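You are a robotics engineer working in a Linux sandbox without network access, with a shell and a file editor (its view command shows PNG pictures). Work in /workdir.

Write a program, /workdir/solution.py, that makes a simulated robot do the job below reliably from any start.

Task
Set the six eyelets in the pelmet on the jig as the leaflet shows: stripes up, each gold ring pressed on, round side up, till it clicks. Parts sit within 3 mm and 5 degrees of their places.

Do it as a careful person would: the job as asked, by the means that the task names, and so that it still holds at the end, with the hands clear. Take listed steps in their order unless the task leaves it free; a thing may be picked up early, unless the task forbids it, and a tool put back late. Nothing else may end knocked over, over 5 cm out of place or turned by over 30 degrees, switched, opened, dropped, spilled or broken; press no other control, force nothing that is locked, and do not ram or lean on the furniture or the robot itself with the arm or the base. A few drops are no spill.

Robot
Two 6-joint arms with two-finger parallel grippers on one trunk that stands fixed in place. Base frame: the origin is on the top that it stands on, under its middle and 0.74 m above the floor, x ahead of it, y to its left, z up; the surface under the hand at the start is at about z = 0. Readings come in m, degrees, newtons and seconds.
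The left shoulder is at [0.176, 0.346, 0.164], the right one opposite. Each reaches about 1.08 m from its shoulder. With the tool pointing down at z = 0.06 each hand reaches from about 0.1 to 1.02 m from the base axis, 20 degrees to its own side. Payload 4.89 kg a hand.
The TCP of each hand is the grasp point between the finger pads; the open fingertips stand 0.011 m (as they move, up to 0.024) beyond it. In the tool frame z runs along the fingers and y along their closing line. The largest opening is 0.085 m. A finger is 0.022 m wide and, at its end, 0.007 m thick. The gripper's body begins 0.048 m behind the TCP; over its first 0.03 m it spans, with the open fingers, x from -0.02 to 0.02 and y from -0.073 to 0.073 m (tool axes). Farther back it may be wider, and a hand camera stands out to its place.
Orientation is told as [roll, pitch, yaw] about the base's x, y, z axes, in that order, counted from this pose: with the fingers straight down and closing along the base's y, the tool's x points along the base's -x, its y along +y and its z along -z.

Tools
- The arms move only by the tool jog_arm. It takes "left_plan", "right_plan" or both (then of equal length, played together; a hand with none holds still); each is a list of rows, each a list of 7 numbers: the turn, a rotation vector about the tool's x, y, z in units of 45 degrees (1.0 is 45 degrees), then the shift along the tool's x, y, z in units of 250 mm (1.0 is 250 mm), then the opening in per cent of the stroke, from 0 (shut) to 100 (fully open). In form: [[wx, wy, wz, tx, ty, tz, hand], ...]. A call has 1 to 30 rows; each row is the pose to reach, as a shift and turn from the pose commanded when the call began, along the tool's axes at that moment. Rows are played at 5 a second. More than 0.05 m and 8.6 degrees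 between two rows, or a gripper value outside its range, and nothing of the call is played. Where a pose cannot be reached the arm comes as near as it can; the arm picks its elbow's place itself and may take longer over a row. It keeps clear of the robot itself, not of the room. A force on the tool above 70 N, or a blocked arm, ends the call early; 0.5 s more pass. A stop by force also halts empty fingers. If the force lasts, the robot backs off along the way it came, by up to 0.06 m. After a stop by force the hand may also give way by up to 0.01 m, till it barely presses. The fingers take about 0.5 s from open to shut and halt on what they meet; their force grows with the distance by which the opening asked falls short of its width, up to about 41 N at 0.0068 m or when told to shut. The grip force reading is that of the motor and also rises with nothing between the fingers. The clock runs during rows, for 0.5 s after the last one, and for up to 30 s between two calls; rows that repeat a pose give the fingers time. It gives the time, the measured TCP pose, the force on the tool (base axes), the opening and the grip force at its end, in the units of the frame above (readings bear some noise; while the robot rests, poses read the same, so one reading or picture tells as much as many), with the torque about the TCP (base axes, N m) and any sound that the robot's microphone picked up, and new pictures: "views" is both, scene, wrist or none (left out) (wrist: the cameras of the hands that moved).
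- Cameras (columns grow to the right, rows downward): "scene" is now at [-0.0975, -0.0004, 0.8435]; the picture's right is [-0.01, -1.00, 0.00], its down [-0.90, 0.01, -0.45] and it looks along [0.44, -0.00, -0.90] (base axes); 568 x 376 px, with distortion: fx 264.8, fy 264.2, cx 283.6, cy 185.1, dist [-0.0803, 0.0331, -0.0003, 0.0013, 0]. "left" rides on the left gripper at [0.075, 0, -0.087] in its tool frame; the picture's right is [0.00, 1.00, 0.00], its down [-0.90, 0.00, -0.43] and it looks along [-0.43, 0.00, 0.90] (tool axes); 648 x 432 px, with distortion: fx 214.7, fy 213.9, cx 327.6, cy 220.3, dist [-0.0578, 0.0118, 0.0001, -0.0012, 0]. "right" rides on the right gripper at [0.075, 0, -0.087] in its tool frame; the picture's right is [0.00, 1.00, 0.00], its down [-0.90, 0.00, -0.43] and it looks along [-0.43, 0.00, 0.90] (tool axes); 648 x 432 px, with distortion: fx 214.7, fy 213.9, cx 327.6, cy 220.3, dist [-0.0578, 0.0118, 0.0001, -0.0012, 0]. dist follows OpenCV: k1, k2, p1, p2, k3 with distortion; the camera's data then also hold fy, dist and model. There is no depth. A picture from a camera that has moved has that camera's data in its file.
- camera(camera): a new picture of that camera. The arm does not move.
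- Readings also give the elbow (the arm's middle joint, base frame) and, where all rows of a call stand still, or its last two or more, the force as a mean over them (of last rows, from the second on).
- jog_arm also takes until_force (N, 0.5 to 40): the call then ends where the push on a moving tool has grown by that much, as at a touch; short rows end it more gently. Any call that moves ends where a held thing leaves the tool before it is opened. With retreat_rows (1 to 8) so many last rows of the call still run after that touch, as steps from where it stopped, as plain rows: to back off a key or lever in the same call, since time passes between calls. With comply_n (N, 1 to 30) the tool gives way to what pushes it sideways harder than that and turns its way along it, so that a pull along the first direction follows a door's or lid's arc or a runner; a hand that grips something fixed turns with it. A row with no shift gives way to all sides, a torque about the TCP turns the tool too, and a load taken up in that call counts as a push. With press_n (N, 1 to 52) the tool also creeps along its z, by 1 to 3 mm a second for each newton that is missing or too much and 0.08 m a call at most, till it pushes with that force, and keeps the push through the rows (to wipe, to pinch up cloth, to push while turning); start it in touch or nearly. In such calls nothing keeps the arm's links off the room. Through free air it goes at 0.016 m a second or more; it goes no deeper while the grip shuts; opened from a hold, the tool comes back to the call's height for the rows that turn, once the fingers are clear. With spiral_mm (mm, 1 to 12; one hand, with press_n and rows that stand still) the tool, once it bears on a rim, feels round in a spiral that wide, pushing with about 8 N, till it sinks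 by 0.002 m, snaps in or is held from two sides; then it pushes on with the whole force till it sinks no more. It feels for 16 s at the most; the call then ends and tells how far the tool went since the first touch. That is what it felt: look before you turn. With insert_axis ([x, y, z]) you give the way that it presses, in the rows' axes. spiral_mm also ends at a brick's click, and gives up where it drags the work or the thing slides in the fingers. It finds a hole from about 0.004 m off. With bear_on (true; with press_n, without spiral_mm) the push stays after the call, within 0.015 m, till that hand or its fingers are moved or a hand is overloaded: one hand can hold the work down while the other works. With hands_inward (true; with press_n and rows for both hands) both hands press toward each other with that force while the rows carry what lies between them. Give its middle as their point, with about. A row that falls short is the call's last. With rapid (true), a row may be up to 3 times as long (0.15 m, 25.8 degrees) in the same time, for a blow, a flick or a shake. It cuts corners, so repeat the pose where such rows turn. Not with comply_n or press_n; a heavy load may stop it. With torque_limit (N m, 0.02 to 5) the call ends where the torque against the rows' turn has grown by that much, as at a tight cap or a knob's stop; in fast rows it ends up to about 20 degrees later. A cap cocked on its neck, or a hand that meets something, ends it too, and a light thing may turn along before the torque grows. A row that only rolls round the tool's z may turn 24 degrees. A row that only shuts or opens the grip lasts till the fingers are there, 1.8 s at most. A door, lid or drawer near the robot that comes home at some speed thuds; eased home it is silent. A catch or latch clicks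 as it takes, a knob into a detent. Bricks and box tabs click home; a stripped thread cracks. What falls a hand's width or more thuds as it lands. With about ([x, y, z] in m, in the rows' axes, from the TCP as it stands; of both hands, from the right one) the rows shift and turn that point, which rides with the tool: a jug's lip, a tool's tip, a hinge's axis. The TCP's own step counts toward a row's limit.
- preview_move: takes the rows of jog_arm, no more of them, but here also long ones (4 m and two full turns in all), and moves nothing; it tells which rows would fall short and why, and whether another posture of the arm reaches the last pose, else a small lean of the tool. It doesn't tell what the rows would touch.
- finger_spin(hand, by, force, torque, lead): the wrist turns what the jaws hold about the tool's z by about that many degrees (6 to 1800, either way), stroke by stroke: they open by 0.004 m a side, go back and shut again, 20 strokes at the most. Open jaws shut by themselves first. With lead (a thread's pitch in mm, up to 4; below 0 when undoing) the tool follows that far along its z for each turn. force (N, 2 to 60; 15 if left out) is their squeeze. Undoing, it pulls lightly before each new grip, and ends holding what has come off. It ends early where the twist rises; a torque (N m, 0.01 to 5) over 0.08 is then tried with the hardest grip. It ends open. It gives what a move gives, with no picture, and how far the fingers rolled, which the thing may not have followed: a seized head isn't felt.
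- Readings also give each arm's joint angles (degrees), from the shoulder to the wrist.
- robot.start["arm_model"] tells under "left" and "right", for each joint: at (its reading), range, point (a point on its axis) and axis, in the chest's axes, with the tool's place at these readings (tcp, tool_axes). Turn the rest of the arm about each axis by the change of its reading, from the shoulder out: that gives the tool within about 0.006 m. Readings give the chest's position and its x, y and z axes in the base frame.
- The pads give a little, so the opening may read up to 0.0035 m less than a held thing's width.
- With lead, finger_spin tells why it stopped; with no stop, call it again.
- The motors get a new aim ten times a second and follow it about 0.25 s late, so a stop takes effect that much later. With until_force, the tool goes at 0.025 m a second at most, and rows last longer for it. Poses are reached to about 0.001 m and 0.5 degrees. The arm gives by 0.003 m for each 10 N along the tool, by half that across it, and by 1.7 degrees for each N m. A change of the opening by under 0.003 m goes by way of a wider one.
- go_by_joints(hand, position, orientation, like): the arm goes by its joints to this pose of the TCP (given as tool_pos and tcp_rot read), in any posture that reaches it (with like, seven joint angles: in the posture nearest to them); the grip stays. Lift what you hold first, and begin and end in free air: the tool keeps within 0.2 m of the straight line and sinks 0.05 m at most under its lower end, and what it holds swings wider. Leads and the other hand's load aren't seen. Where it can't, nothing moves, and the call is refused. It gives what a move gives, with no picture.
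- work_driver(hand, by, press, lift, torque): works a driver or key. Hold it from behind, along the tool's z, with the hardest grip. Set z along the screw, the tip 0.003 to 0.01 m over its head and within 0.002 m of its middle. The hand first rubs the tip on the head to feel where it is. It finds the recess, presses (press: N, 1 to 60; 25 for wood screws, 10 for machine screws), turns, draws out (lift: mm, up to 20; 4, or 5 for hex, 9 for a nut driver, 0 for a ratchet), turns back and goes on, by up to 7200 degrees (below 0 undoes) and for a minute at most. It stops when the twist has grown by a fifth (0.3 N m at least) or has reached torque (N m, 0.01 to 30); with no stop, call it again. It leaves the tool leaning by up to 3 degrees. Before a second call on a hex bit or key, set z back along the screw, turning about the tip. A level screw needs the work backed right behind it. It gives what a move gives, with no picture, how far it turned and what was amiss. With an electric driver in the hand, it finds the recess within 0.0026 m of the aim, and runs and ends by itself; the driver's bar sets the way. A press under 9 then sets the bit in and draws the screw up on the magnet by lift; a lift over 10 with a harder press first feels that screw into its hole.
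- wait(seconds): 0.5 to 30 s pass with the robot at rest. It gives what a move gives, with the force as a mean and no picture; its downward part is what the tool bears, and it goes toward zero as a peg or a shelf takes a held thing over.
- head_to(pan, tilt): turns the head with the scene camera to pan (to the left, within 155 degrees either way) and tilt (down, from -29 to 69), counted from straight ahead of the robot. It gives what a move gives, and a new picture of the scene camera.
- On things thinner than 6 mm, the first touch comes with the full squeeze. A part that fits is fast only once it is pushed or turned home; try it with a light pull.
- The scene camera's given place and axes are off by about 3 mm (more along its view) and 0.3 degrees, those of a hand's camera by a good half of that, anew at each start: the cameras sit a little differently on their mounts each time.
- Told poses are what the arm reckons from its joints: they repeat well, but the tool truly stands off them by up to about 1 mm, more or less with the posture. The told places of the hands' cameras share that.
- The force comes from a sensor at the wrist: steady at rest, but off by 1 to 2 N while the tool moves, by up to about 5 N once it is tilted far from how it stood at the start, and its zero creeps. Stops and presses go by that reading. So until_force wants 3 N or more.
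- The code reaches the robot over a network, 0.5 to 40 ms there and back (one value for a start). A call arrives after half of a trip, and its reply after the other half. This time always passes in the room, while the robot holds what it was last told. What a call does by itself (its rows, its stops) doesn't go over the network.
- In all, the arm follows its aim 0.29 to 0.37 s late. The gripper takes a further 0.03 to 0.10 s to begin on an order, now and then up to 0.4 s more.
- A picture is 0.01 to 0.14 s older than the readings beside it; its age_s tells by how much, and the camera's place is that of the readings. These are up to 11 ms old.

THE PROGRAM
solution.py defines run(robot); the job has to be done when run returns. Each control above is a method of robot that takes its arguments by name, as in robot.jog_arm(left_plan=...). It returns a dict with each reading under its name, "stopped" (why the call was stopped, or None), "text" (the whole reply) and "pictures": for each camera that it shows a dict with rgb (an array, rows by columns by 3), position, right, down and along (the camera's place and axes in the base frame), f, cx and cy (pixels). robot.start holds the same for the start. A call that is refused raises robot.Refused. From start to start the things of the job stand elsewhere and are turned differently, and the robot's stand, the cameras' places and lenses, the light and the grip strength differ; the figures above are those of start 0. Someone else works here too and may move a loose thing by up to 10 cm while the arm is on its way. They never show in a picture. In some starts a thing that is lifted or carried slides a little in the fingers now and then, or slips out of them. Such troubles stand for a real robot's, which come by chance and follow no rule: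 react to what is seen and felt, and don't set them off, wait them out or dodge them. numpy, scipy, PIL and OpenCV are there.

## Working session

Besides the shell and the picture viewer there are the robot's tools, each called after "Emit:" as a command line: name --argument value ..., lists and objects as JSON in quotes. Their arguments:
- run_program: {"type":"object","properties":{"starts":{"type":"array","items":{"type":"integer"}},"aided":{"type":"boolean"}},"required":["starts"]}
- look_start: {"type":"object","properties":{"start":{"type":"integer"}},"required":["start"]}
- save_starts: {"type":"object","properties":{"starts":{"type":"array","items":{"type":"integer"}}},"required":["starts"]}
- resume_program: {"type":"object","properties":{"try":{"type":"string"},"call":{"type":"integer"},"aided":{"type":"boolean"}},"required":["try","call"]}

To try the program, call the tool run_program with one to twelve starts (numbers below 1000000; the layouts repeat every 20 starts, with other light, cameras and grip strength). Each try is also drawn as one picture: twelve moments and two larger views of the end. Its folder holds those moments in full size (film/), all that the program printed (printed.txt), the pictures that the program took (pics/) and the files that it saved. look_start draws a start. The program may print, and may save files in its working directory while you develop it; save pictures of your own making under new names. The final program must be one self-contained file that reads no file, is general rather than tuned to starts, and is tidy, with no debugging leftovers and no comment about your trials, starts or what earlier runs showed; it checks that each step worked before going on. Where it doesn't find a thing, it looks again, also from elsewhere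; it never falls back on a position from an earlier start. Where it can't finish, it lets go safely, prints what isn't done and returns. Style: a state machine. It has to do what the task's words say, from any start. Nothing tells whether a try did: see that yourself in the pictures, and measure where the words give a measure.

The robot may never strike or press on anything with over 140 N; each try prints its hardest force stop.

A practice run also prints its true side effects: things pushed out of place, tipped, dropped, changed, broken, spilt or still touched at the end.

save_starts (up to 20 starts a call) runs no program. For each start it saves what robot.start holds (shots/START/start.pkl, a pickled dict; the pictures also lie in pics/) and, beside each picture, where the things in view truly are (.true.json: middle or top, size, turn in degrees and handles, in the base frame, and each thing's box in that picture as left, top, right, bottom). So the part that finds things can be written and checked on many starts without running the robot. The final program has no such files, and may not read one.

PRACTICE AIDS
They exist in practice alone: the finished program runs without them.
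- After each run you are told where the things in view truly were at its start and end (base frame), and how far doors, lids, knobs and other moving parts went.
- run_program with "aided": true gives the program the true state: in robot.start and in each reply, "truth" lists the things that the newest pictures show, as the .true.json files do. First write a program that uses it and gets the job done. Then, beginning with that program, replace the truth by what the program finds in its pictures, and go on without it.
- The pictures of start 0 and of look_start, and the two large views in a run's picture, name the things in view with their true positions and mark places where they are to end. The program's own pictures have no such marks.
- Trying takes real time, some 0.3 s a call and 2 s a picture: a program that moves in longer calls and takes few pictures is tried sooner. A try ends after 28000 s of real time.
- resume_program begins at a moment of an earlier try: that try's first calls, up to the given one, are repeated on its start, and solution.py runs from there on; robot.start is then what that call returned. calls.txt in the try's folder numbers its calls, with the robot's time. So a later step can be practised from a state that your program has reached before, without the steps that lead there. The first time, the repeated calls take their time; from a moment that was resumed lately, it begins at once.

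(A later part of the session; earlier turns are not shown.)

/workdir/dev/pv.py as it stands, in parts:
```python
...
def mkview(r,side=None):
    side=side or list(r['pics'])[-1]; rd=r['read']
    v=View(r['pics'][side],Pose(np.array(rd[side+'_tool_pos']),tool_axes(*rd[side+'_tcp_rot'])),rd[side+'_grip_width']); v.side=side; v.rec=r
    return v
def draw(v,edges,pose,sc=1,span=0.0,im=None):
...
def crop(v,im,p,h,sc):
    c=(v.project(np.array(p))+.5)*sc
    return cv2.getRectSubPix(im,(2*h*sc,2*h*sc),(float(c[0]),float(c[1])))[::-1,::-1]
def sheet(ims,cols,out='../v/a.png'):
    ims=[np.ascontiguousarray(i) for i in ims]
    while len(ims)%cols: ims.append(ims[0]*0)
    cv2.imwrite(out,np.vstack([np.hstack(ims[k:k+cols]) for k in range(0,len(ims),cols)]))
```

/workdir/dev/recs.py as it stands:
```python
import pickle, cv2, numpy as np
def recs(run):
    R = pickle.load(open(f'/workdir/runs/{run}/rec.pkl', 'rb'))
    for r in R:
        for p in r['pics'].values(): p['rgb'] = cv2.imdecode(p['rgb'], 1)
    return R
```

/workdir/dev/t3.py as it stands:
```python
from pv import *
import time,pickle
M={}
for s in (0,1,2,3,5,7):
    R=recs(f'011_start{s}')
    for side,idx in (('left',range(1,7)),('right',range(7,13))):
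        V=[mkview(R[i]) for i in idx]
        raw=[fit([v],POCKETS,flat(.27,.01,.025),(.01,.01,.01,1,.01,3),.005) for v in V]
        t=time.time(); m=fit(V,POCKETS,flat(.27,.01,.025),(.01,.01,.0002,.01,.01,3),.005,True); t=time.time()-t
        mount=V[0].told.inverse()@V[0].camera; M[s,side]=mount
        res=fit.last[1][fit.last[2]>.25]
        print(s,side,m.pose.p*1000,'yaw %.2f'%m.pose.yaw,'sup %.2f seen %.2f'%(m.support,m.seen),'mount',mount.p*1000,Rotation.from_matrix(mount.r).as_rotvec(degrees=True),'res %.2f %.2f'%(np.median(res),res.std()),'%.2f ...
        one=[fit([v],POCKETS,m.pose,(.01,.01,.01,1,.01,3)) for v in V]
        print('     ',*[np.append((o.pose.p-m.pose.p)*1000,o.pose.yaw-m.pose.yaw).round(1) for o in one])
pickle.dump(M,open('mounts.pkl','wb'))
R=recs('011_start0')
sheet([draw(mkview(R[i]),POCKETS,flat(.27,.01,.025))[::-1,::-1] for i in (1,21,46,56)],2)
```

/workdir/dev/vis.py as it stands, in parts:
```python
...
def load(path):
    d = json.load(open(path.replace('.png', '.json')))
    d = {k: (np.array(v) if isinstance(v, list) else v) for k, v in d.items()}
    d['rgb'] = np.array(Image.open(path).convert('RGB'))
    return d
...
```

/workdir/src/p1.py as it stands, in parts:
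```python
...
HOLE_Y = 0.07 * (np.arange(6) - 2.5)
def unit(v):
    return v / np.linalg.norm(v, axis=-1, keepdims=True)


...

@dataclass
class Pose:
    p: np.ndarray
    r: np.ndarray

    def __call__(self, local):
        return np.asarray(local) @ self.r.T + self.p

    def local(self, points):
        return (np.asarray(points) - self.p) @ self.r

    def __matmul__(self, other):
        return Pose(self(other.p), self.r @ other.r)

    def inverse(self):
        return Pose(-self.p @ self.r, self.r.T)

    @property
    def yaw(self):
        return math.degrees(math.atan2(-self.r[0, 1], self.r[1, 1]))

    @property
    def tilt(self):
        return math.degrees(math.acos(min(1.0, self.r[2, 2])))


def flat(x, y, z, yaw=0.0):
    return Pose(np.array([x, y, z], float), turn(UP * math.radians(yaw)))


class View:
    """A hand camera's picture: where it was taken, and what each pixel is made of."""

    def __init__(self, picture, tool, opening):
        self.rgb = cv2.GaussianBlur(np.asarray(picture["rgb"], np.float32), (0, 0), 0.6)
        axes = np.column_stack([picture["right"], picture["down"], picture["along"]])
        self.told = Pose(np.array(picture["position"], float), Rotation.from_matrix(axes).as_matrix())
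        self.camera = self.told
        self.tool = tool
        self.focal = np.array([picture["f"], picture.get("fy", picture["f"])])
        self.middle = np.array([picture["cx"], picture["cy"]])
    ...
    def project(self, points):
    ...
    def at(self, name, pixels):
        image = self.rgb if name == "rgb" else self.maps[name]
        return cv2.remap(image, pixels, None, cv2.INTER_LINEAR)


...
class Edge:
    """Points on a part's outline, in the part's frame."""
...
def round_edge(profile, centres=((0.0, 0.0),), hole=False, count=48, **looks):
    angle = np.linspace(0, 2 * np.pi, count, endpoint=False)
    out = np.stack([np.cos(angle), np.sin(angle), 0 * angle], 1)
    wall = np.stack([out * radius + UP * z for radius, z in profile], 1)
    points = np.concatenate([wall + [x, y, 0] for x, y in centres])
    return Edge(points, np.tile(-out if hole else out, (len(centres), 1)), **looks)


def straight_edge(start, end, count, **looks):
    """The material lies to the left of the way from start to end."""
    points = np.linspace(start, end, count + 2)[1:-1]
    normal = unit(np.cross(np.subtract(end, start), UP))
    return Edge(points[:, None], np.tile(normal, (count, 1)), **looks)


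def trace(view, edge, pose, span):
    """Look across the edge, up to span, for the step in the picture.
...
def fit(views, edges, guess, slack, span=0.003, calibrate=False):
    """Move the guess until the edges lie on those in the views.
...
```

View /workdir/v/a.png

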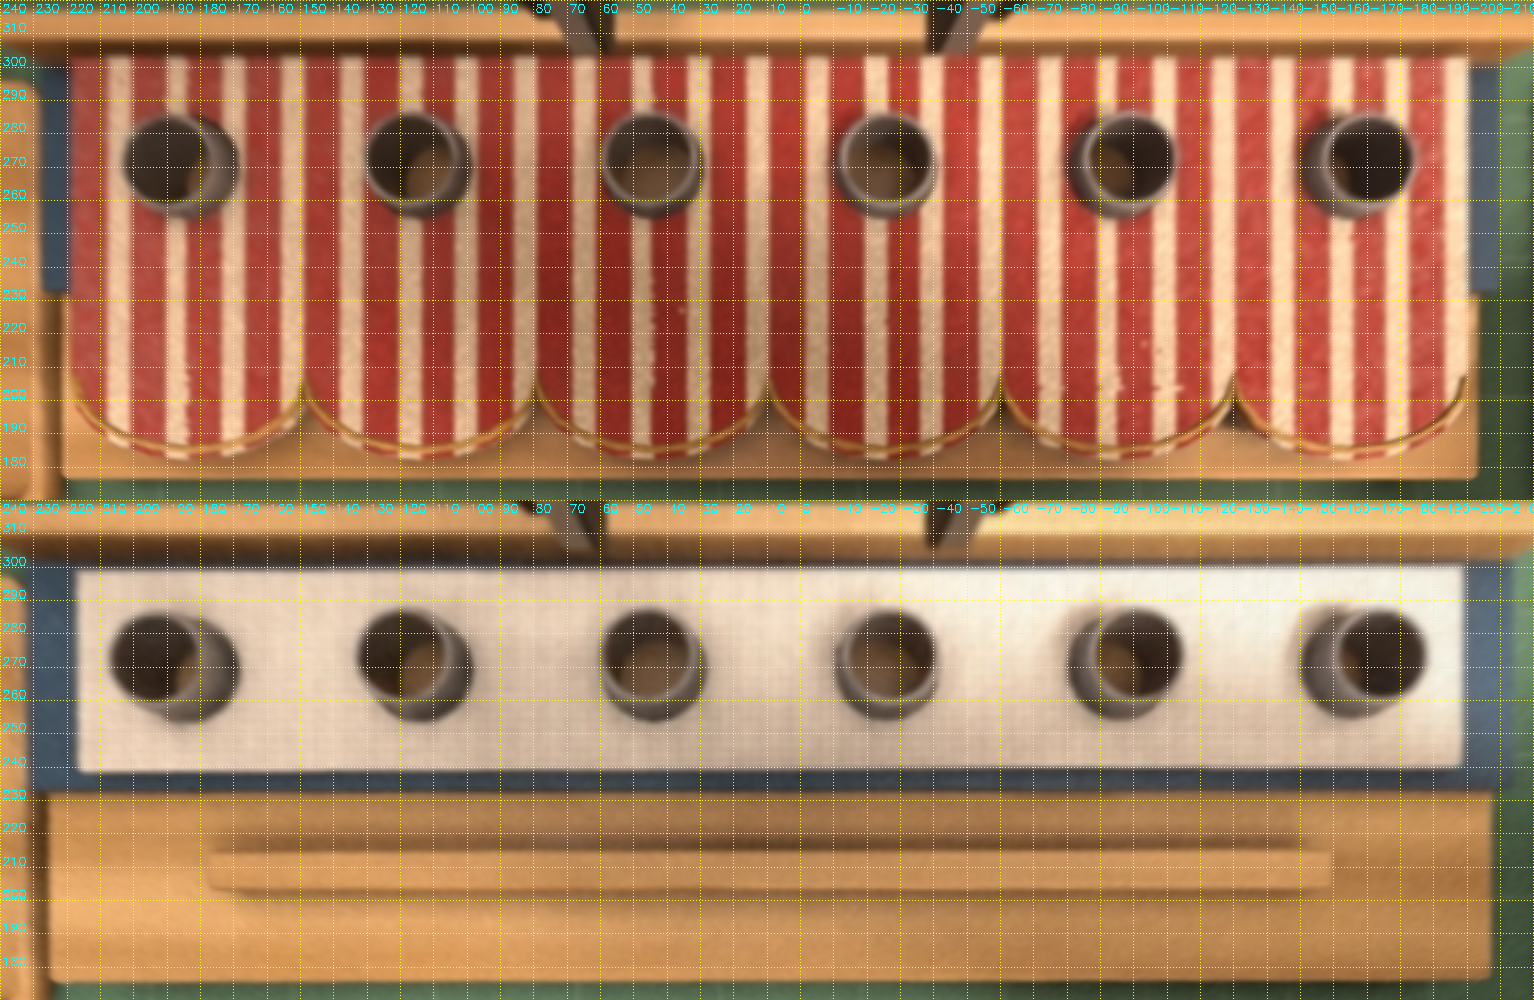

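```bash
cd /workdir/src; python - <<'E'
s=open('p1.py').read()
s=s[:s.index('ROW = [')]
s+='''@dataclass
class Shape:
    """How a thing looks. Its frame lies in the middle of its underside; for a row of holes, on that row."""
    name: str
    edges: list
    material: str
    face: object        # (x, y, margin) -> whether that point lies on its top face, grown by the margin
    face_z: float
    radius: float
    yaws: tuple = (0.0,)


def annulus(inner, outer):
    return lambda x, y, margin: (np.hypot(x, y) < outer + margin) & (np.hypot(x, y) > inner - margin)


def holed_plate(near, far, half_length, hole):
    def face(x, y, margin):
        to_hole = np.hypot(x[..., None], y[..., None] - HOLE_Y).min(-1)
        return (x > near - margin) & (x < far + margin) & (abs(y) < half_length + margin) & (to_hole > hole - margin)
    return face


def border(corners, z, counts, **looks):
    return [straight_edge((*a, z), (*b, z), count, **looks) for a, b, count in zip(corners, corners[1:], counts)]


def scallops(z):
    angle = np.radians(np.linspace(-50, 50, 11))
    arc = np.stack([-0.063 - 0.025 * np.cos(angle), 0.035 * np.sin(angle), z + 0 * angle], 1)
    normals = unit(np.stack([-np.cos(angle) / 0.025, np.sin(angle) / 0.035, 0 * angle], 1))
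    points = np.concatenate([arc + [0, y, 0] for y in HOLE_Y])
    return Edge(points[:, None], np.tile(normals, (6, 1)), inside="cloth")


ROW = [(0.0, y) for y in HOLE_Y]
ANY_YAW = tuple(np.arange(-45.0, 46.0, 2.5))
JIG = Shape("jig", [round_edge([(0.02285, 0.005), (0.0226, 0.0)], ROW, hole=True, count=36, outside="wood")],
            "blue", holed_plate(-0.035, 0.035, 0.23, 0.023), 0.005, 0.25, ANY_YAW)
BORE = dict(hole=True, inside="any", outside="any", signal="light")
BARRELS = [round_edge([(0.01215, 0.0175)], ROW, count=36, **BORE)]
COLLAR = Shape("collar", [round_edge([(0.02225, 0.0), (0.02225, 0.0063)], inside="grey"),
                          round_edge([(0.01215, 0.0175)], **BORE)],
               "grey", annulus(0.014, 0.022), 0.008, 0.035)
GOLD = dict(inside="any", outside="any", signal="yellowness")
RING = Shape("ring", [round_edge([(0.0215, 0.0), (0.0219, 0.004), (0.0215, 0.007)], **GOLD),
                      round_edge([(0.0163, 0.0), (0.0155, 0.004), (0.0155, 0.007)], hole=True, **GOLD)],
             "gold", annulus(0.0155, 0.022), 0.005, 0.035)
STRIP = Shape("strip", [round_edge([(0.0155, 0.002), (0.0155, 0.001)], ROW, hole=True, count=30, inside="white"),
                        *border([(0.03, -0.208), (0.03, 0.208), (-0.03, 0.208), (-0.03, -0.208), (0.03, -0.208)],
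                                0.0015, (50, 15, 50, 15), inside="white")],
              "white", holed_plate(-0.03, 0.03, 0.208, 0.0155), 0.002, 0.23, ANY_YAW)
PELMET = Shape("pelmet", [round_edge([(0.0155, 0.003), (0.0155, 0.002)], ROW, hole=True, count=30, inside="cloth"),
                          *border([(-0.06, -0.21), (0.033, -0.21), (0.033, 0.21), (-0.06, 0.21)],
                                  0.0025, (15, 60, 15), inside="cloth"), scallops(0.0025)],
               "stripes", holed_plate(-0.08, 0.033, 0.21, 0.0155), 0.003, 0.245, ANY_YAW)

CELL = 0.003
BENCH = np.stack(np.meshgrid(np.arange(0.06, 0.66, CELL), np.arange(-0.72, 0.72, CELL), indexing="ij"), -1)


def search(view, shape, heights, least=0.3):
    """Poses on the bench at which the view looks like the shape, best first."""
    n = int(shape.radius / CELL)
    x, y = np.mgrid[-n:n + 1, -n:n + 1] * CELL
    layers = []
    for z in heights:
        pixels = view.project(np.dstack([BENCH, np.full(BENCH.shape[:2], z + shape.face_z)]))
        looks = view.at("red" if shape.material == "stripes" else shape.material, pixels)
        if shape.material == "stripes":
            looks = cv2.morphologyEx(looks, cv2.MORPH_CLOSE, np.ones((4, 4), np.uint8))
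        layers.append(looks * view.at("clear", pixels))
    scores, labels = [], []
    for yaw in shape.yaws:
        c, s = math.cos(math.radians(yaw)), math.sin(math.radians(yaw))
        on, fringe, around = (shape.face(c * x + s * y, c * y - s * x, margin) for margin in (-0.001, 0.002, 0.012))
        around &= ~fringe
        kernel = (on / on.sum() - around / around.sum()).astype(np.float32)
        for z, layer in zip(heights, layers):
            scores.append(cv2.filter2D(layer, -1, kernel, borderType=cv2.BORDER_CONSTANT))
            labels.append((z, yaw))
    best, which = np.max(scores, 0), np.argmax(scores, 0)
    peaks = np.argwhere((best == ndimage.maximum_filter(best, 11)) & (best > least))
    peaks = sorted(map(tuple, peaks), key=lambda cell: -best[cell])
    search.last = [best[cell] for cell in peaks]
    return [flat(*BENCH[cell], *labels[which[cell]]) for cell in peaks]
'''
open('p1.py','w').write(s)
E
cd ../dev; sed -i 's/POCKETS/JIG.edges/g; s/flat(.27,.01,.025)/flat(.27,.01,.02)/g' t3.py; python t3.py >/dev/null; cat > t8.py <<'E'
from pv import *
import pickle,time
M=pickle.load(open('mounts.pkl','rb'))
ims=[]
for s in (0,1,2,3,5,7):
    R=recs(f'011_start{s}')
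    for r in R:
        if 'strip' in r['tag'] and 'pelmet' not in r['tag']: sh,nm,off=STRIP,'buckram strip',0
        elif 'pelmet' in r['tag']: sh,nm,off=PELMET,'striped pelmet',.0275
        else: continue
        v=mkview(r); v.camera=v.told@M[s,v.side]
        t=[t for t in r['truth'] if t['name']==nm][0]
        g=flat(*t['centre'],t['yaw']+90); g.p=g([off,0,-t['size'][2]/2])
        st=r['tag'].split()[-1]; t0=time.time()
        if st in('survey','hover','placed'):
            c=search(v,sh,(.026,)); sc=np.array(search.last[:2]); g0=c[0]
        else: g0=flat(*(g.p+[.002,.002,.002]),g.yaw+1); sc=''
        m=fit([v],sh.edges,g0,(.01,.01,.01,3,3,3),.005)
        print(s,sh.name,st[:5],(m.pose.p-g.p)*1e3,'yaw %.1f'%(m.pose.yaw-g.yaw),Rotation.from_matrix(m.pose.r).as_rotvec(degrees=True)[:2],'sup %.2f %.2f'%(m.support,m.seen),sc,'%.1f'%(time.time()-t0))
        if s==5 and st in('hover','over','placed'): ims.append(draw(v,sh.edges,m.pose,3,.001)[::-1,::-1][330:1030])
sheet([cv2.resize(i,None,fx=.5,fy=.5,interpolation=cv2.INTER_AREA) for i in ims],2)
E
python t8.py
```

```text
0 strip surve [-0.64 -1.56  0.34] yaw 0.4 [-0.03 -0.72] sup 1.00 1.00 [0.95 0.74] 0.5
0 strip hover [-0.7  -1.03  0.24] yaw 0.4 [ 0.06 -0.45] sup 0.95 0.95 [0.93 0.73] 0.5
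0 strip lifte [-0.78 -0.59 -0.16] yaw 0.4 [-0.04 -1.13] sup 0.79 0.76  0.0
0 strip over [-0.65 -0.81 -0.08] yaw 0.4 [-0.17 -1.09] sup 0.80 0.76  0.0
0 strip down [-0.55 -0.81 -0.05] yaw 0.4 [-0.21 -1.  ] sup 0.81 0.75  0.0
0 strip place [-0.52 -1.12  0.13] yaw 0.2 [ 0.05 -0.8 ] sup 0.73 0.99 [0.92 0.74] 0.5
0 pelmet surve [-0.31 -0.93 -0.23] yaw -0.0 [ 0.01 -0.26] sup 0.72 0.94 [0.88 0.69] 0.5
0 pelmet hover [-0.02 -0.89 -0.2 ] yaw 0.0 [ 0.   -0.22] sup 0.72 0.92 [0.87 0.68] 0.5
0 pelmet lifte [-0.63 -1.14 -0.29] yaw -0.1 [-0.14 -0.6 ] sup 0.59 0.70  0.0
0 pelmet over [-0.84 -1.02  0.42] yaw -0.1 [-0.2  -0.28] sup 0.62 0.70  0.0
0 pelmet down [-0.76 -1.05  0.3 ] yaw -0.1 [-0.2  0. ] sup 0.61 0.70  0.0
0 pelmet place [ 3.08  0.56 -3.94] yaw 0.6 [1.01 2.1 ] sup 0.42 0.98 [0.84 0.68] 0.5
1 strip surve [-0.62 -0.04 -0.17] yaw -0.1 [-0.09 -0.35] sup 1.00 1.00 [0.95 0.76] 0.5
1 strip hover [-0.62  0.09 -0.03] yaw -0.0 [-0.04 -0.03] sup 0.89 0.94 [0.85 0.72] 0.5
1 strip lifte [-0.63 -0.29  0.03] yaw -0.0 [-0.12 -0.29] sup 0.67 0.78  0.0
1 strip over [-0.32  0.48 -0.09] yaw -0.3 [ 0.26 -0.89] sup 0.84 0.77  0.0
1 strip down [-0.26  0.3   0.51] yaw -0.3 [ 0.17 -0.73] sup 0.84 0.77  0.0
1 strip place [-0.79  0.14 -0.35] yaw -0.3 [0.63 3.46] sup 0.80 0.99 [0.85 0.75] 0.5
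1 pelmet surve [-0.87 -0.64 -0.11] yaw -0.0 [-0.01 -0.34] sup 0.72 0.94 [0.89 0.69] 0.5
1 pelmet hover [-0.69 -0.42  0.01] yaw -0.0 [-0.02 -0.2 ] sup 0.77 0.94 [0.88 0.68] 0.5
1 pelmet lifte [-1.65 -0.02 -0.17] yaw -0.1 [-0.26 -0.71] sup 0.61 0.72  0.0
1 pelmet over [-0.83 -0.91  0.1 ] yaw -0.1 [-0.23 -0.72] sup 0.64 0.72  0.0
1 pelmet down [-1.55 -0.22  0.1 ] yaw -0.1 [-0.24 -1.29] sup 0.68 0.72  0.0
1 pelmet place [ 2.76  0.51 -3.4 ] yaw 0.3 [-0.81  2.61] sup 0.41 0.98 [0.75 0.66] 0.5
2 strip surve [-1.74  0.42 -0.29] yaw -0.5 [ 0.07 -0.13] sup 1.00 1.00 [0.96 0.76] 0.5
2 strip hover [-1.8   0.74 -0.02] yaw -0.4 [ 0.07 -0.09] sup 0.83 0.95 [0.8  0.69] 0.5
2 strip lifte [-1.1  -0.41  0.21] yaw -0.4 [ 0.07 -0.03] sup 0.58 0.78  0.0
2 strip over [-0.82  0.24 -0.23] yaw -0.3 [ 0.26 -0.48] sup 0.73 0.78  0.0
2 strip down [-1.45  0.14  0.69] yaw -0.3 [0.08 0.31] sup 0.76 0.78  0.0
2 strip place [-1.27  0.74 -0.39] yaw -0.2 [ 0.07 -0.38] sup 0.75 1.00 [0.91 0.73] 0.5
2 pelmet surve [-1.32 -1.1  -0.35] yaw 0.0 [ 0.08 -0.11] sup 0.73 0.98 [0.88 0.7 ] 0.5
2 pelmet hover [-1.27 -0.95 -0.47] yaw 0.0 [ 0.07 -0.06] sup 0.73 0.93 [0.85 0.66] 0.5
2 pelmet lifte [-1.05 -0.3  -0.66] yaw -0.0 [-0.14 -0.33] sup 0.61 0.72  0.0
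2 pelmet over [-1.07 -0.45  0.17] yaw -0.1 [-0.03 -0.37] sup 0.62 0.72  0.0
2 pelmet down [-0.71 -0.81 -0.72] yaw -0.1 [-0.06 -0.35] sup 0.66 0.73  0.0
2 pelmet place [ 2.21  0.8  -3.06] yaw 0.5 [0.72 2.84] sup 0.39 0.98 [0.88 0.7 ] 0.6
3 strip surve [-0.51  0.82  0.09] yaw -0.0 [ 0.1  -0.37] sup 1.00 1.00 [0.99 0.77] 0.5
3 strip hover [-0.51  0.65  0.05] yaw 0.0 [ 0.08 -0.29] sup 0.94 0.94 [0.94 0.73] 0.5
3 strip lifte [-0.5  -0.42 -0.11] yaw 0.0 [ 0.16 -0.53] sup 0.77 0.79  0.0
3 strip over [-0.96  0.65  0.03] yaw -0.0 [ 0.12 -0.88] sup 0.78 0.78  0.0
3 strip down [-0.25  1.27 -0.11] yaw 0.0 [ 0.07 -0.83] sup 0.78 0.79  0.0
3 strip place [-0.48  1.2  -0.02] yaw -0.0 [ 0.09 -0.34] sup 0.75 0.99 [0.91 0.73] 0.5
3 pelmet surve [-0.76  1.44 -0.44] yaw 0.5 [0.04 0.02] sup 0.71 0.96 [0.83 0.64] 0.5
3 pelmet hover [-0.56  1.04 -0.11] yaw 0.5 [ 0.06 -0.01] sup 0.72 0.93 [0.84 0.64] 0.5
3 pelmet lifte [-0.62  0.47 -0.35] yaw 0.5 [-0.17  0.04] sup 0.59 0.72  0.0
3 pelmet over [-0.64  1.16  0.24] yaw 0.4 [-0.09  0.07] sup 0.64 0.71  0.0
3 pelmet down [-0.07  0.46 -0.06] yaw 0.3 [-0.15 -0.21] sup 0.63 0.71  0.0
3 pelmet place [ 1.31  0.53 -2.98] yaw 0.9 [1.1  1.13] sup 0.45 0.98 [0.87 0.7 ] 0.5
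5 strip surve [-0.71 -1.39 -0.06] yaw 0.3 [-0.01 -0.51] sup 1.00 1.00 [0.75 0.67] 0.5
5 strip hover [-0.52 -1.19 -0.03] yaw 0.3 [ 0.09 -0.41] sup 0.96 0.95 [0.74 0.66] 0.5
5 strip lifte [-0.73 -0.57 -0.91] yaw 0.3 [ 0.05 -1.01] sup 0.64 0.79  0.0
5 strip over [-0.54 -0.83 -0.17] yaw 0.3 [ 0.15 -0.95] sup 0.84 0.78  0.0
5 strip down [-0.41 -0.9   0.04] yaw 0.3 [ 0.17 -0.72] sup 0.86 0.78  0.0
5 strip place [-0.28 -1.19 -0.22] yaw -0.1 [ 1.27 -0.43] sup 0.83 0.99 [0.82 0.73] 0.5
5 pelmet surve [ 0.22 -1.11  0.24] yaw -0.1 [-0.01 -0.32] sup 0.73 0.96 [0.87 0.68] 0.5
5 pelmet hover [ 0.2  -0.82  0.02] yaw -0.1 [-0.05 -0.32] sup 0.74 0.92 [0.86 0.67] 0.6
5 pelmet lifte [-0.24 -1.28  0.27] yaw -0.1 [-0.21 -0.35] sup 0.58 0.71  0.0
5 pelmet over [ 0.11 -1.05  0.06] yaw 0.1 [-0.27 -0.05] sup 0.64 0.71  0.0
5 pelmet down [-0.24 -0.78  0.44] yaw 0.1 [-0.23  0.08] sup 0.59 0.71  0.0
5 pelmet place [ 4.93  0.82 -2.64] yaw 0.1 [ 0.19 -0.23] sup 0.39 0.98 [0.73 0.63] 0.5
7 strip surve [-0.83  0.74 -0.06] yaw -0.1 [-0.01 -0.57] sup 1.00 0.99 [0.95 0.76] 0.5
7 strip hover [-0.31  0.72 -0.04] yaw -0.1 [-0.03 -0.53] sup 0.89 0.94 [0.76 0.64] 0.5
7 strip lifte [-0.05  1.08  0.02] yaw -0.1 [-0.11 -0.73] sup 0.84 0.75  0.0
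7 strip over [ 0.35  1.17 -0.46] yaw -0.1 [-0.16 -1.25] sup 0.84 0.76  0.0
7 strip down [ 0.39  1.08 -0.28] yaw -0.1 [-0.24 -0.88] sup 0.85 0.75  0.0
7 strip place [-0.25  0.82 -0.61] yaw 0.4 [0.04 5.2 ] sup 0.71 0.99 [0.84 0.72] 0.5
7 pelmet surve [-1.57  0.73 -0.18] yaw 0.3 [ 0.01 -0.27] sup 0.71 0.97 [0.86 0.67] 0.6
7 pelmet hover [-1.12  0.64 -0.14] yaw 0.3 [-0.   -0.28] sup 0.76 0.93 [0.84 0.66] 0.5
7 pelmet lifte [-1.55  0.77  0.56] yaw 0.3 [-0.26 -0.48] sup 0.59 0.70  0.0
7 pelmet over [-1.35 -0.02  0.07] yaw -0.0 [-0.07 -0.8 ] sup 0.65 0.70  0.0
7 pelmet down [-1.24  0.2   0.23] yaw -0.1 [ 0.03 -0.7 ] sup 0.67 0.70  0.0
7 pelmet place [ 2.86  1.25 -4.78] yaw -0.1 [0.9  2.71] sup 0.43 0.98 [0.76 0.67] 0.5
```

View /workdir/v/a.png

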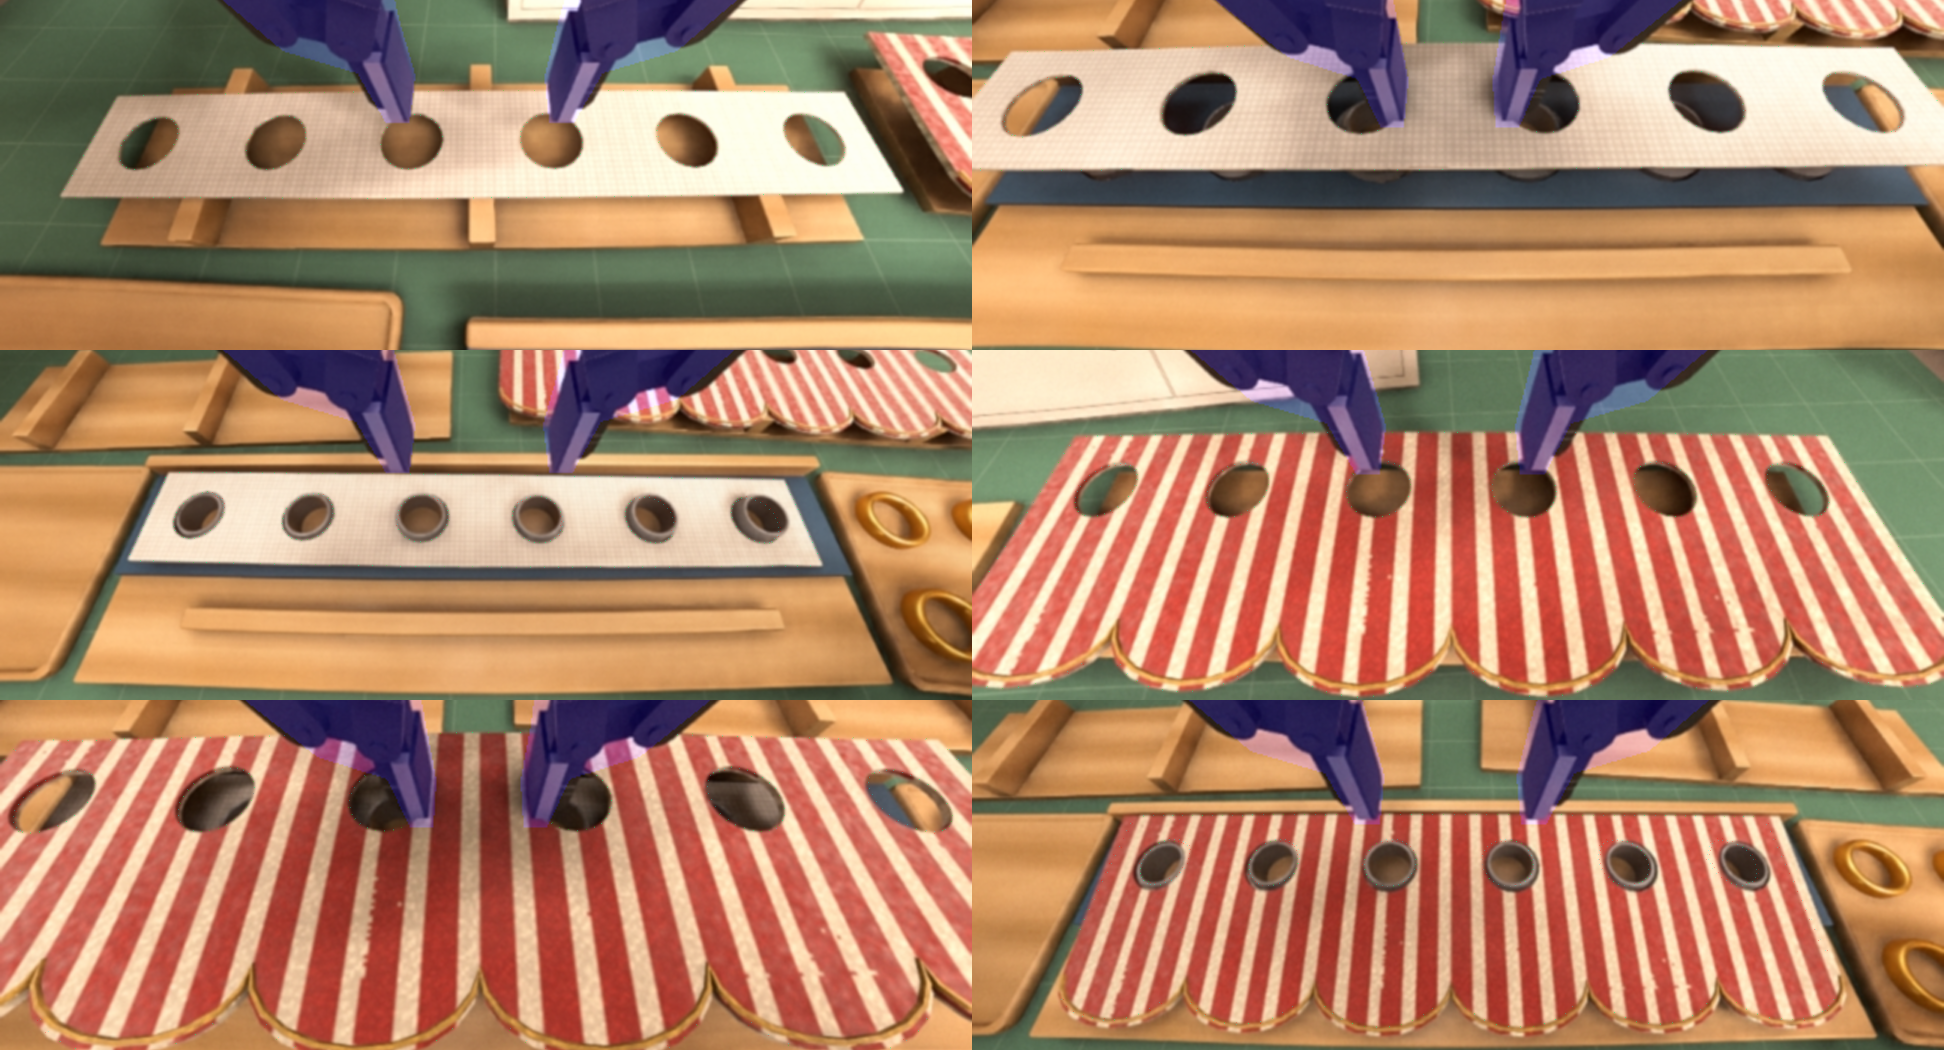

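```bash
cd /workdir/dev; cat > t9.py <<'E'
from pv import *
import pickle,time
M=pickle.load(open('mounts.pkl','rb'))
for sh,nm,off,tags in ((STRIP,'buckram strip',0,('survey','hover','over')),(PELMET,'striped pelmet',.0275,('survey','hover','over'))):
  for tag in tags:
    acc={}
    for s in (0,1,2,3,5,7):
        r=[r for r in recs(f'011_start{s}') if r['tag']==nm+' '+tag][0]
        v=mkview(r); v.camera=v.told@M[s,v.side]
        t=[t for t in r['truth'] if t['name']==nm][0]
        g=flat(*t['centre'],t['yaw']+90); g.p=g([off,0,-t['size'][2]/2])
        m=fit([v],sh.edges,g,(.01,.01,.01,3,.01,3),.005)
        for k,e in enumerate(sh.edges):
            pts,ac,o,su,px=trace(v,e,m.pose,.003)
            if k==0:
                near=m.pose.local(pts)[:,0]<0
                acc.setdefault('near',[]).append(np.c_[o,su][near]); acc.setdefault('far',[]).append(np.c_[o,su][~near])
            else: acc.setdefault(k,[]).append(np.c_[o,su])
    print(sh.name,tag,end=': ')
    for k,a in acc.items():
        a=np.concatenate(a); g=a[:,1]>.25
        if g.sum(): print(k,'%.2f±%.2f (%.2f)'%(np.median(a[g,0])*1e3,np.subtract(*np.percentile(a[g,0],[84,16]))*500,g.mean()),end=' | ')
    print()
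E
python t9.py
```

```text
strip survey: near -0.26±0.20 (1.00) | far -0.20±0.20 (1.00) | 1 0.07±0.19 (1.00) | 2 0.15±0.15 (1.00) | 3 -0.01±0.18 (1.00) | 4 -0.00±0.08 (1.00) | 
strip hover: near -0.29±0.21 (1.00) | far -0.28±0.24 (0.95) | 1 0.08±0.14 (0.91) | 2 0.08±0.10 (0.86) | 3 -0.02±0.20 (0.98) | 4 -0.00±0.06 (1.00) | 
strip over: near -0.19±0.30 (1.00) | far -0.43±0.31 (1.00) | 1 0.16±0.14 (1.00) | 2 -0.22±0.14 (1.00) | 3 0.03±0.15 (1.00) | 4 -0.15±0.14 (1.00) | 
pelmet survey: near -0.11±0.35 (0.94) | far 0.06±0.77 (0.92) | 1 0.00±0.11 (1.00) | 2 0.22±0.21 (0.99) | 3 0.03±0.11 (1.00) | 4 0.15±0.28 (0.32) | 
pelmet hover: near -0.27±0.26 (0.93) | far -0.03±0.93 (0.94) | 1 -0.02±0.08 (1.00) | 2 0.10±0.15 (0.99) | 3 0.09±0.07 (1.00) | 4 -0.10±0.44 (0.86) | 
pelmet over: near -0.12±0.31 (0.96) | far -0.03±0.89 (0.95) | 1 -0.37±0.06 (1.00) | 2 0.09±0.29 (0.99) | 3 0.58±0.09 (1.00) | 4 -0.14±0.56 (0.82) | 
```

```bash
cd /workdir/dev; cat > t10.py <<'E'
from pv import *
import pickle,time
M=pickle.load(open('mounts.pkl','rb'))
for sh,nm,h in ((COLLAR,'eyelet collar',.00925),(RING,'eyelet ring',.004)):
  A={}
  for s in (0,1,2,3,5,7):
    R=recs(f'011_start{s}'); line=''
    for r in R:
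        if not r['tag'].startswith(nm): continue
        st=r['tag'].split()[-1]
        v=mkview(r); v.camera=v.told@M[s,v.side]
        T=[t for t in r['truth'] if t['name']==nm]
        t=min(T,key=lambda t:np.linalg.norm(v.tool([0,0,.015])-t['centre']))
        g=flat(*(np.array(t['centre'])-[0,0,h]))
        if st in('lifted','over'):
            E=sh.edges[:1] if sh is COLLAR else sh.edges
            m=fit([v],E,flat(*(g.p+[.001,-.001,.001])),(.003,.003,.003,1,1,.01),.004)
            A.setdefault(st,[]).append([s,*v.tool.local(m.pose.p)*1e3,(m.pose.p-g.p)[2]*1e3,m.pose.tilt,m.support,m.seen])
        if st=='placed':
            m=fit([v],sh.edges,flat(*g.p[:2],.02 if sh is COLLAR else .033),(.003,.003,.003,8,8,.01),.004)
            line+=' [%.1f %.1f %.2f|%.0f %d]'%(m.pose.p[2]*1e3,m.pose.tilt,m.support,g.p[2]*1e3,t['tilt'])
        if st=='survey':
            c=search(v,sh,(.003,.027)); sc=search.last; tp=[];fp=[]
            for q,k in zip(c,sc):
                m=fit([v],sh.edges,q,(.01,.01,.015,3,3,.01),.005)
                d=min(np.hypot(*(m.pose.p-t['centre'])[:2]) for t in T)
                A.setdefault('tp' if d<.006 else 'fp',[]).append([k,m.support,m.seen,*m.pose.p*1e3])
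            A.setdefault('n',[]).append(sum(abs(t['centre'][1])>.25 for t in T))
    print(s,line)
  a,b=np.array(A['lifted']),np.array(A['over'])
  print(' lifted',a.mean(0)[1:],a.std(0)[1:],a.min(0)[-2:]); print(' over  ',b.mean(0)[1:],b.std(0)[1:],b.min(0)[-2:]); print(' diff',(a-b).mean(0)[1:4],(a-b).std(0)[1:4], 'y by start',[b[b[:,0]==s,2].mean().round(2) for s in (0,1,2,3,5,7)])
  tp=np.array(A['tp']); tray=tp[abs(tp[:,4])>250]; print(' tray found',len(tray),'of',sum(A['n']),'min',tray.min(0),'max',tray.max(0))
  if 'fp' in A: fp=np.array(A['fp']); print(' fp',len(fp)); print(fp[np.argsort(-fp[:,1])[:6]])
E
python t10.py
```

```text
0  [19.3 1.0 0.98|20 0] [19.6 0.5 1.00|20 0] [19.2 1.2 1.00|20 0] [19.4 0.8 1.00|20 0] [19.4 0.7 1.00|20 0] [18.7 0.6 0.95|20 0]
1  [18.7 0.3 1.00|20 0] [18.7 0.2 1.00|20 0] [21.3 5.9 1.00|23 7] [19.3 0.4 1.00|20 0] [21.0 6.3 1.00|23 7] [18.9 0.4 1.00|20 0]
2  [19.4 0.3 1.00|20 0] [19.3 0.2 1.00|20 0] [19.3 0.6 1.00|20 0] [19.9 0.5 1.00|20 0] [19.1 0.3 1.00|20 0] [19.2 0.4 1.00|20 0]
3  [19.2 0.5 1.00|20 0] [19.5 0.6 1.00|20 0] [19.4 0.0 1.00|20 0] [19.1 0.6 1.00|20 0] [18.6 0.3 1.00|20 0] [19.2 0.4 1.00|20 0]
5  [19.2 0.7 1.00|20 0] [19.3 0.8 1.00|20 0] [19.0 0.6 1.00|20 0] [21.2 7.1 1.00|23 9] [18.9 0.5 1.00|20 0] [19.4 0.3 1.00|20 0]
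7  [18.9 0.3 1.00|20 0] [19.1 0.5 1.00|20 0] [19.2 0.6 1.00|20 0] [20.6 5.6 1.00|23 7] [21.3 5.7 0.96|23 7] [21.5 6.4 1.00|23 7]
 lifted [-13.34   0.01  34.65  -0.5    0.03   0.94   0.46] [0.66 0.5  0.46 0.4  0.01 0.08 0.02] [0.76 0.44]
 over   [-12.97  -0.15  33.95   0.38   0.02   0.98   0.46] [0.64 0.41 0.54 0.37 0.01 0.03 0.02] [0.9  0.42]
 diff [-0.37  0.17  0.71] [0.35 0.27 0.46] y by start [np.float64(-0.43), np.float64(-0.06), np.float64(-0.13), np.float64(0.47), np.float64(-0.74), np.float64(-0.02)]
 tray found 114 of 126 min [  0.84   0.71   1.   195.13 297.82  -3.56] max [  0.96   1.     1.   287.83 464.25   5.69]
 fp 233
[[  0.89   0.92   1.   207.02 313.51  -6.3 ]
 [  0.88   0.86   1.   206.95 313.63  -6.15]
 [  0.88   0.84   1.   207.55 313.62  -5.4 ]
 [  0.86   0.84   1.   205.94 305.98  -6.38]
 [  0.86   0.83   1.   206.42 306.27  -6.04]
 [  0.86   0.83   1.   206.08 306.05  -6.36]]
0  [31.9 6.5 0.83|33 0] [32.0 8.0 0.76|33 0] [33.2 9.1 0.76|33 0] [32.6 6.5 0.86|33 0] [31.9 5.9 0.89|33 0] [32.6 6.9 0.92|33 0]
1  [32.8 1.3 0.99|34 1] [33.3 3.3 0.91|35 1] [33.5 2.9 0.90|35 0] [32.5 2.4 0.98|33 0] [32.6 1.9 0.95|33 0] [32.3 4.4 1.00|33 0]
2  [31.7 2.7 0.99|33 0] [31.5 3.3 0.97|33 0] [31.9 3.8 0.98|33 0] [32.2 3.6 0.99|33 0] [32.4 4.3 0.99|33 0] [32.2 3.4 1.00|33 0]
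3  [32.7 5.2 0.95|33 0] [32.3 5.7 0.98|33 0] [32.6 5.7 0.96|33 0] [32.8 5.7 0.96|33 0] [32.9 5.0 0.93|33 0] [32.6 4.5 0.97|33 0]
5  [32.7 3.9 0.97|33 0] [32.2 3.1 1.00|33 0] [32.3 4.2 0.96|33 0] [32.7 6.0 0.91|33 0] [33.2 6.3 0.91|33 0] [32.7 6.1 0.92|33 0]
7  [33.2 5.5 0.90|36 6] [33.1 8.2 0.93|36 7] [33.5 8.1 0.85|36 7] [31.6 7.0 0.84|33 0] [32.8 6.2 0.83|33 0] [33.1 5.9 0.93|33 0]
 lifted [-9.41  0.04 25.18 -0.45  0.38  0.84  0.87] [0.5  0.83 0.69 0.4  0.07 0.09 0.01] [0.67 0.85]
 over   [-9.17  0.15 24.65  0.06  0.27  0.73  0.87] [0.63 0.89 0.91 0.64 0.09 0.09 0.01] [0.58 0.84]
 diff [-0.24 -0.12  0.53] [0.53 0.45 0.64] y by start [np.float64(-0.69), np.float64(0.13), np.float64(0.17), np.float64(1.35), np.float64(-1.07), np.float64(1.04)]
 tray found 125 of 126 min [   0.76    0.32    1.    194.94 -453.82  -14.64] max [   0.99    1.      1.    284.88 -285.73    7.72]
 fp 241
[[  0.53   0.85   0.56 267.5  -17.44  27.14]
 [  0.54   0.84   0.53 267.52 -18.33  29.47]
 [  0.56   0.82   0.62 268.36 -17.43  27.14]
 [  0.51   0.82   0.51 267.42 -16.22  29.1 ]
 [  0.48   0.81   0.67 264.88  -2.27  16.89]
 [  0.53   0.81   0.54 268.69 -18.68  27.84]]
```

```bash
cd /workdir/dev; cat > t11.py <<'E'
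from pv import *
import pickle,time
M=pickle.load(open('mounts.pkl','rb'))
sh,nm,h=RING,'eyelet ring',.004
ims=[]
for s in (0,3,5,7):
    R=recs(f'011_start{s}')
    for st in ('lifted','over','placed'):
        r=[r for r in R if r['tag']==nm+' '+st][3]
        v=mkview(r); v.camera=v.told@M[s,v.side]
        t=min([t for t in r['truth'] if t['name']==nm],key=lambda t:np.linalg.norm(v.tool([0,0,.015])-t['centre']))
        g=flat(*(np.array(t['centre'])-[0,0,h]))
        m=fit([v],sh.edges,g,(.003,.003,.003,.1,.1,.01),.004)
        ims.append(crop(v,draw(v,sh.edges,m.pose,4,.002),m.pose([0,0,h]),44,4))
        if st=='over':
            y=cv2.resize(np.clip(v.maps['yellowness']*150,0,255).astype(np.uint8),None,fx=4,fy=4,interpolation=cv2.INTER_CUBIC)
            ims.append(crop(v,draw(v,sh.edges,m.pose,4,.002,cv2.cvtColor(y,8)),m.pose([0,0,h]),44,4))
sheet(ims,4)
E
python t11.py
```

```text
(no output)
```

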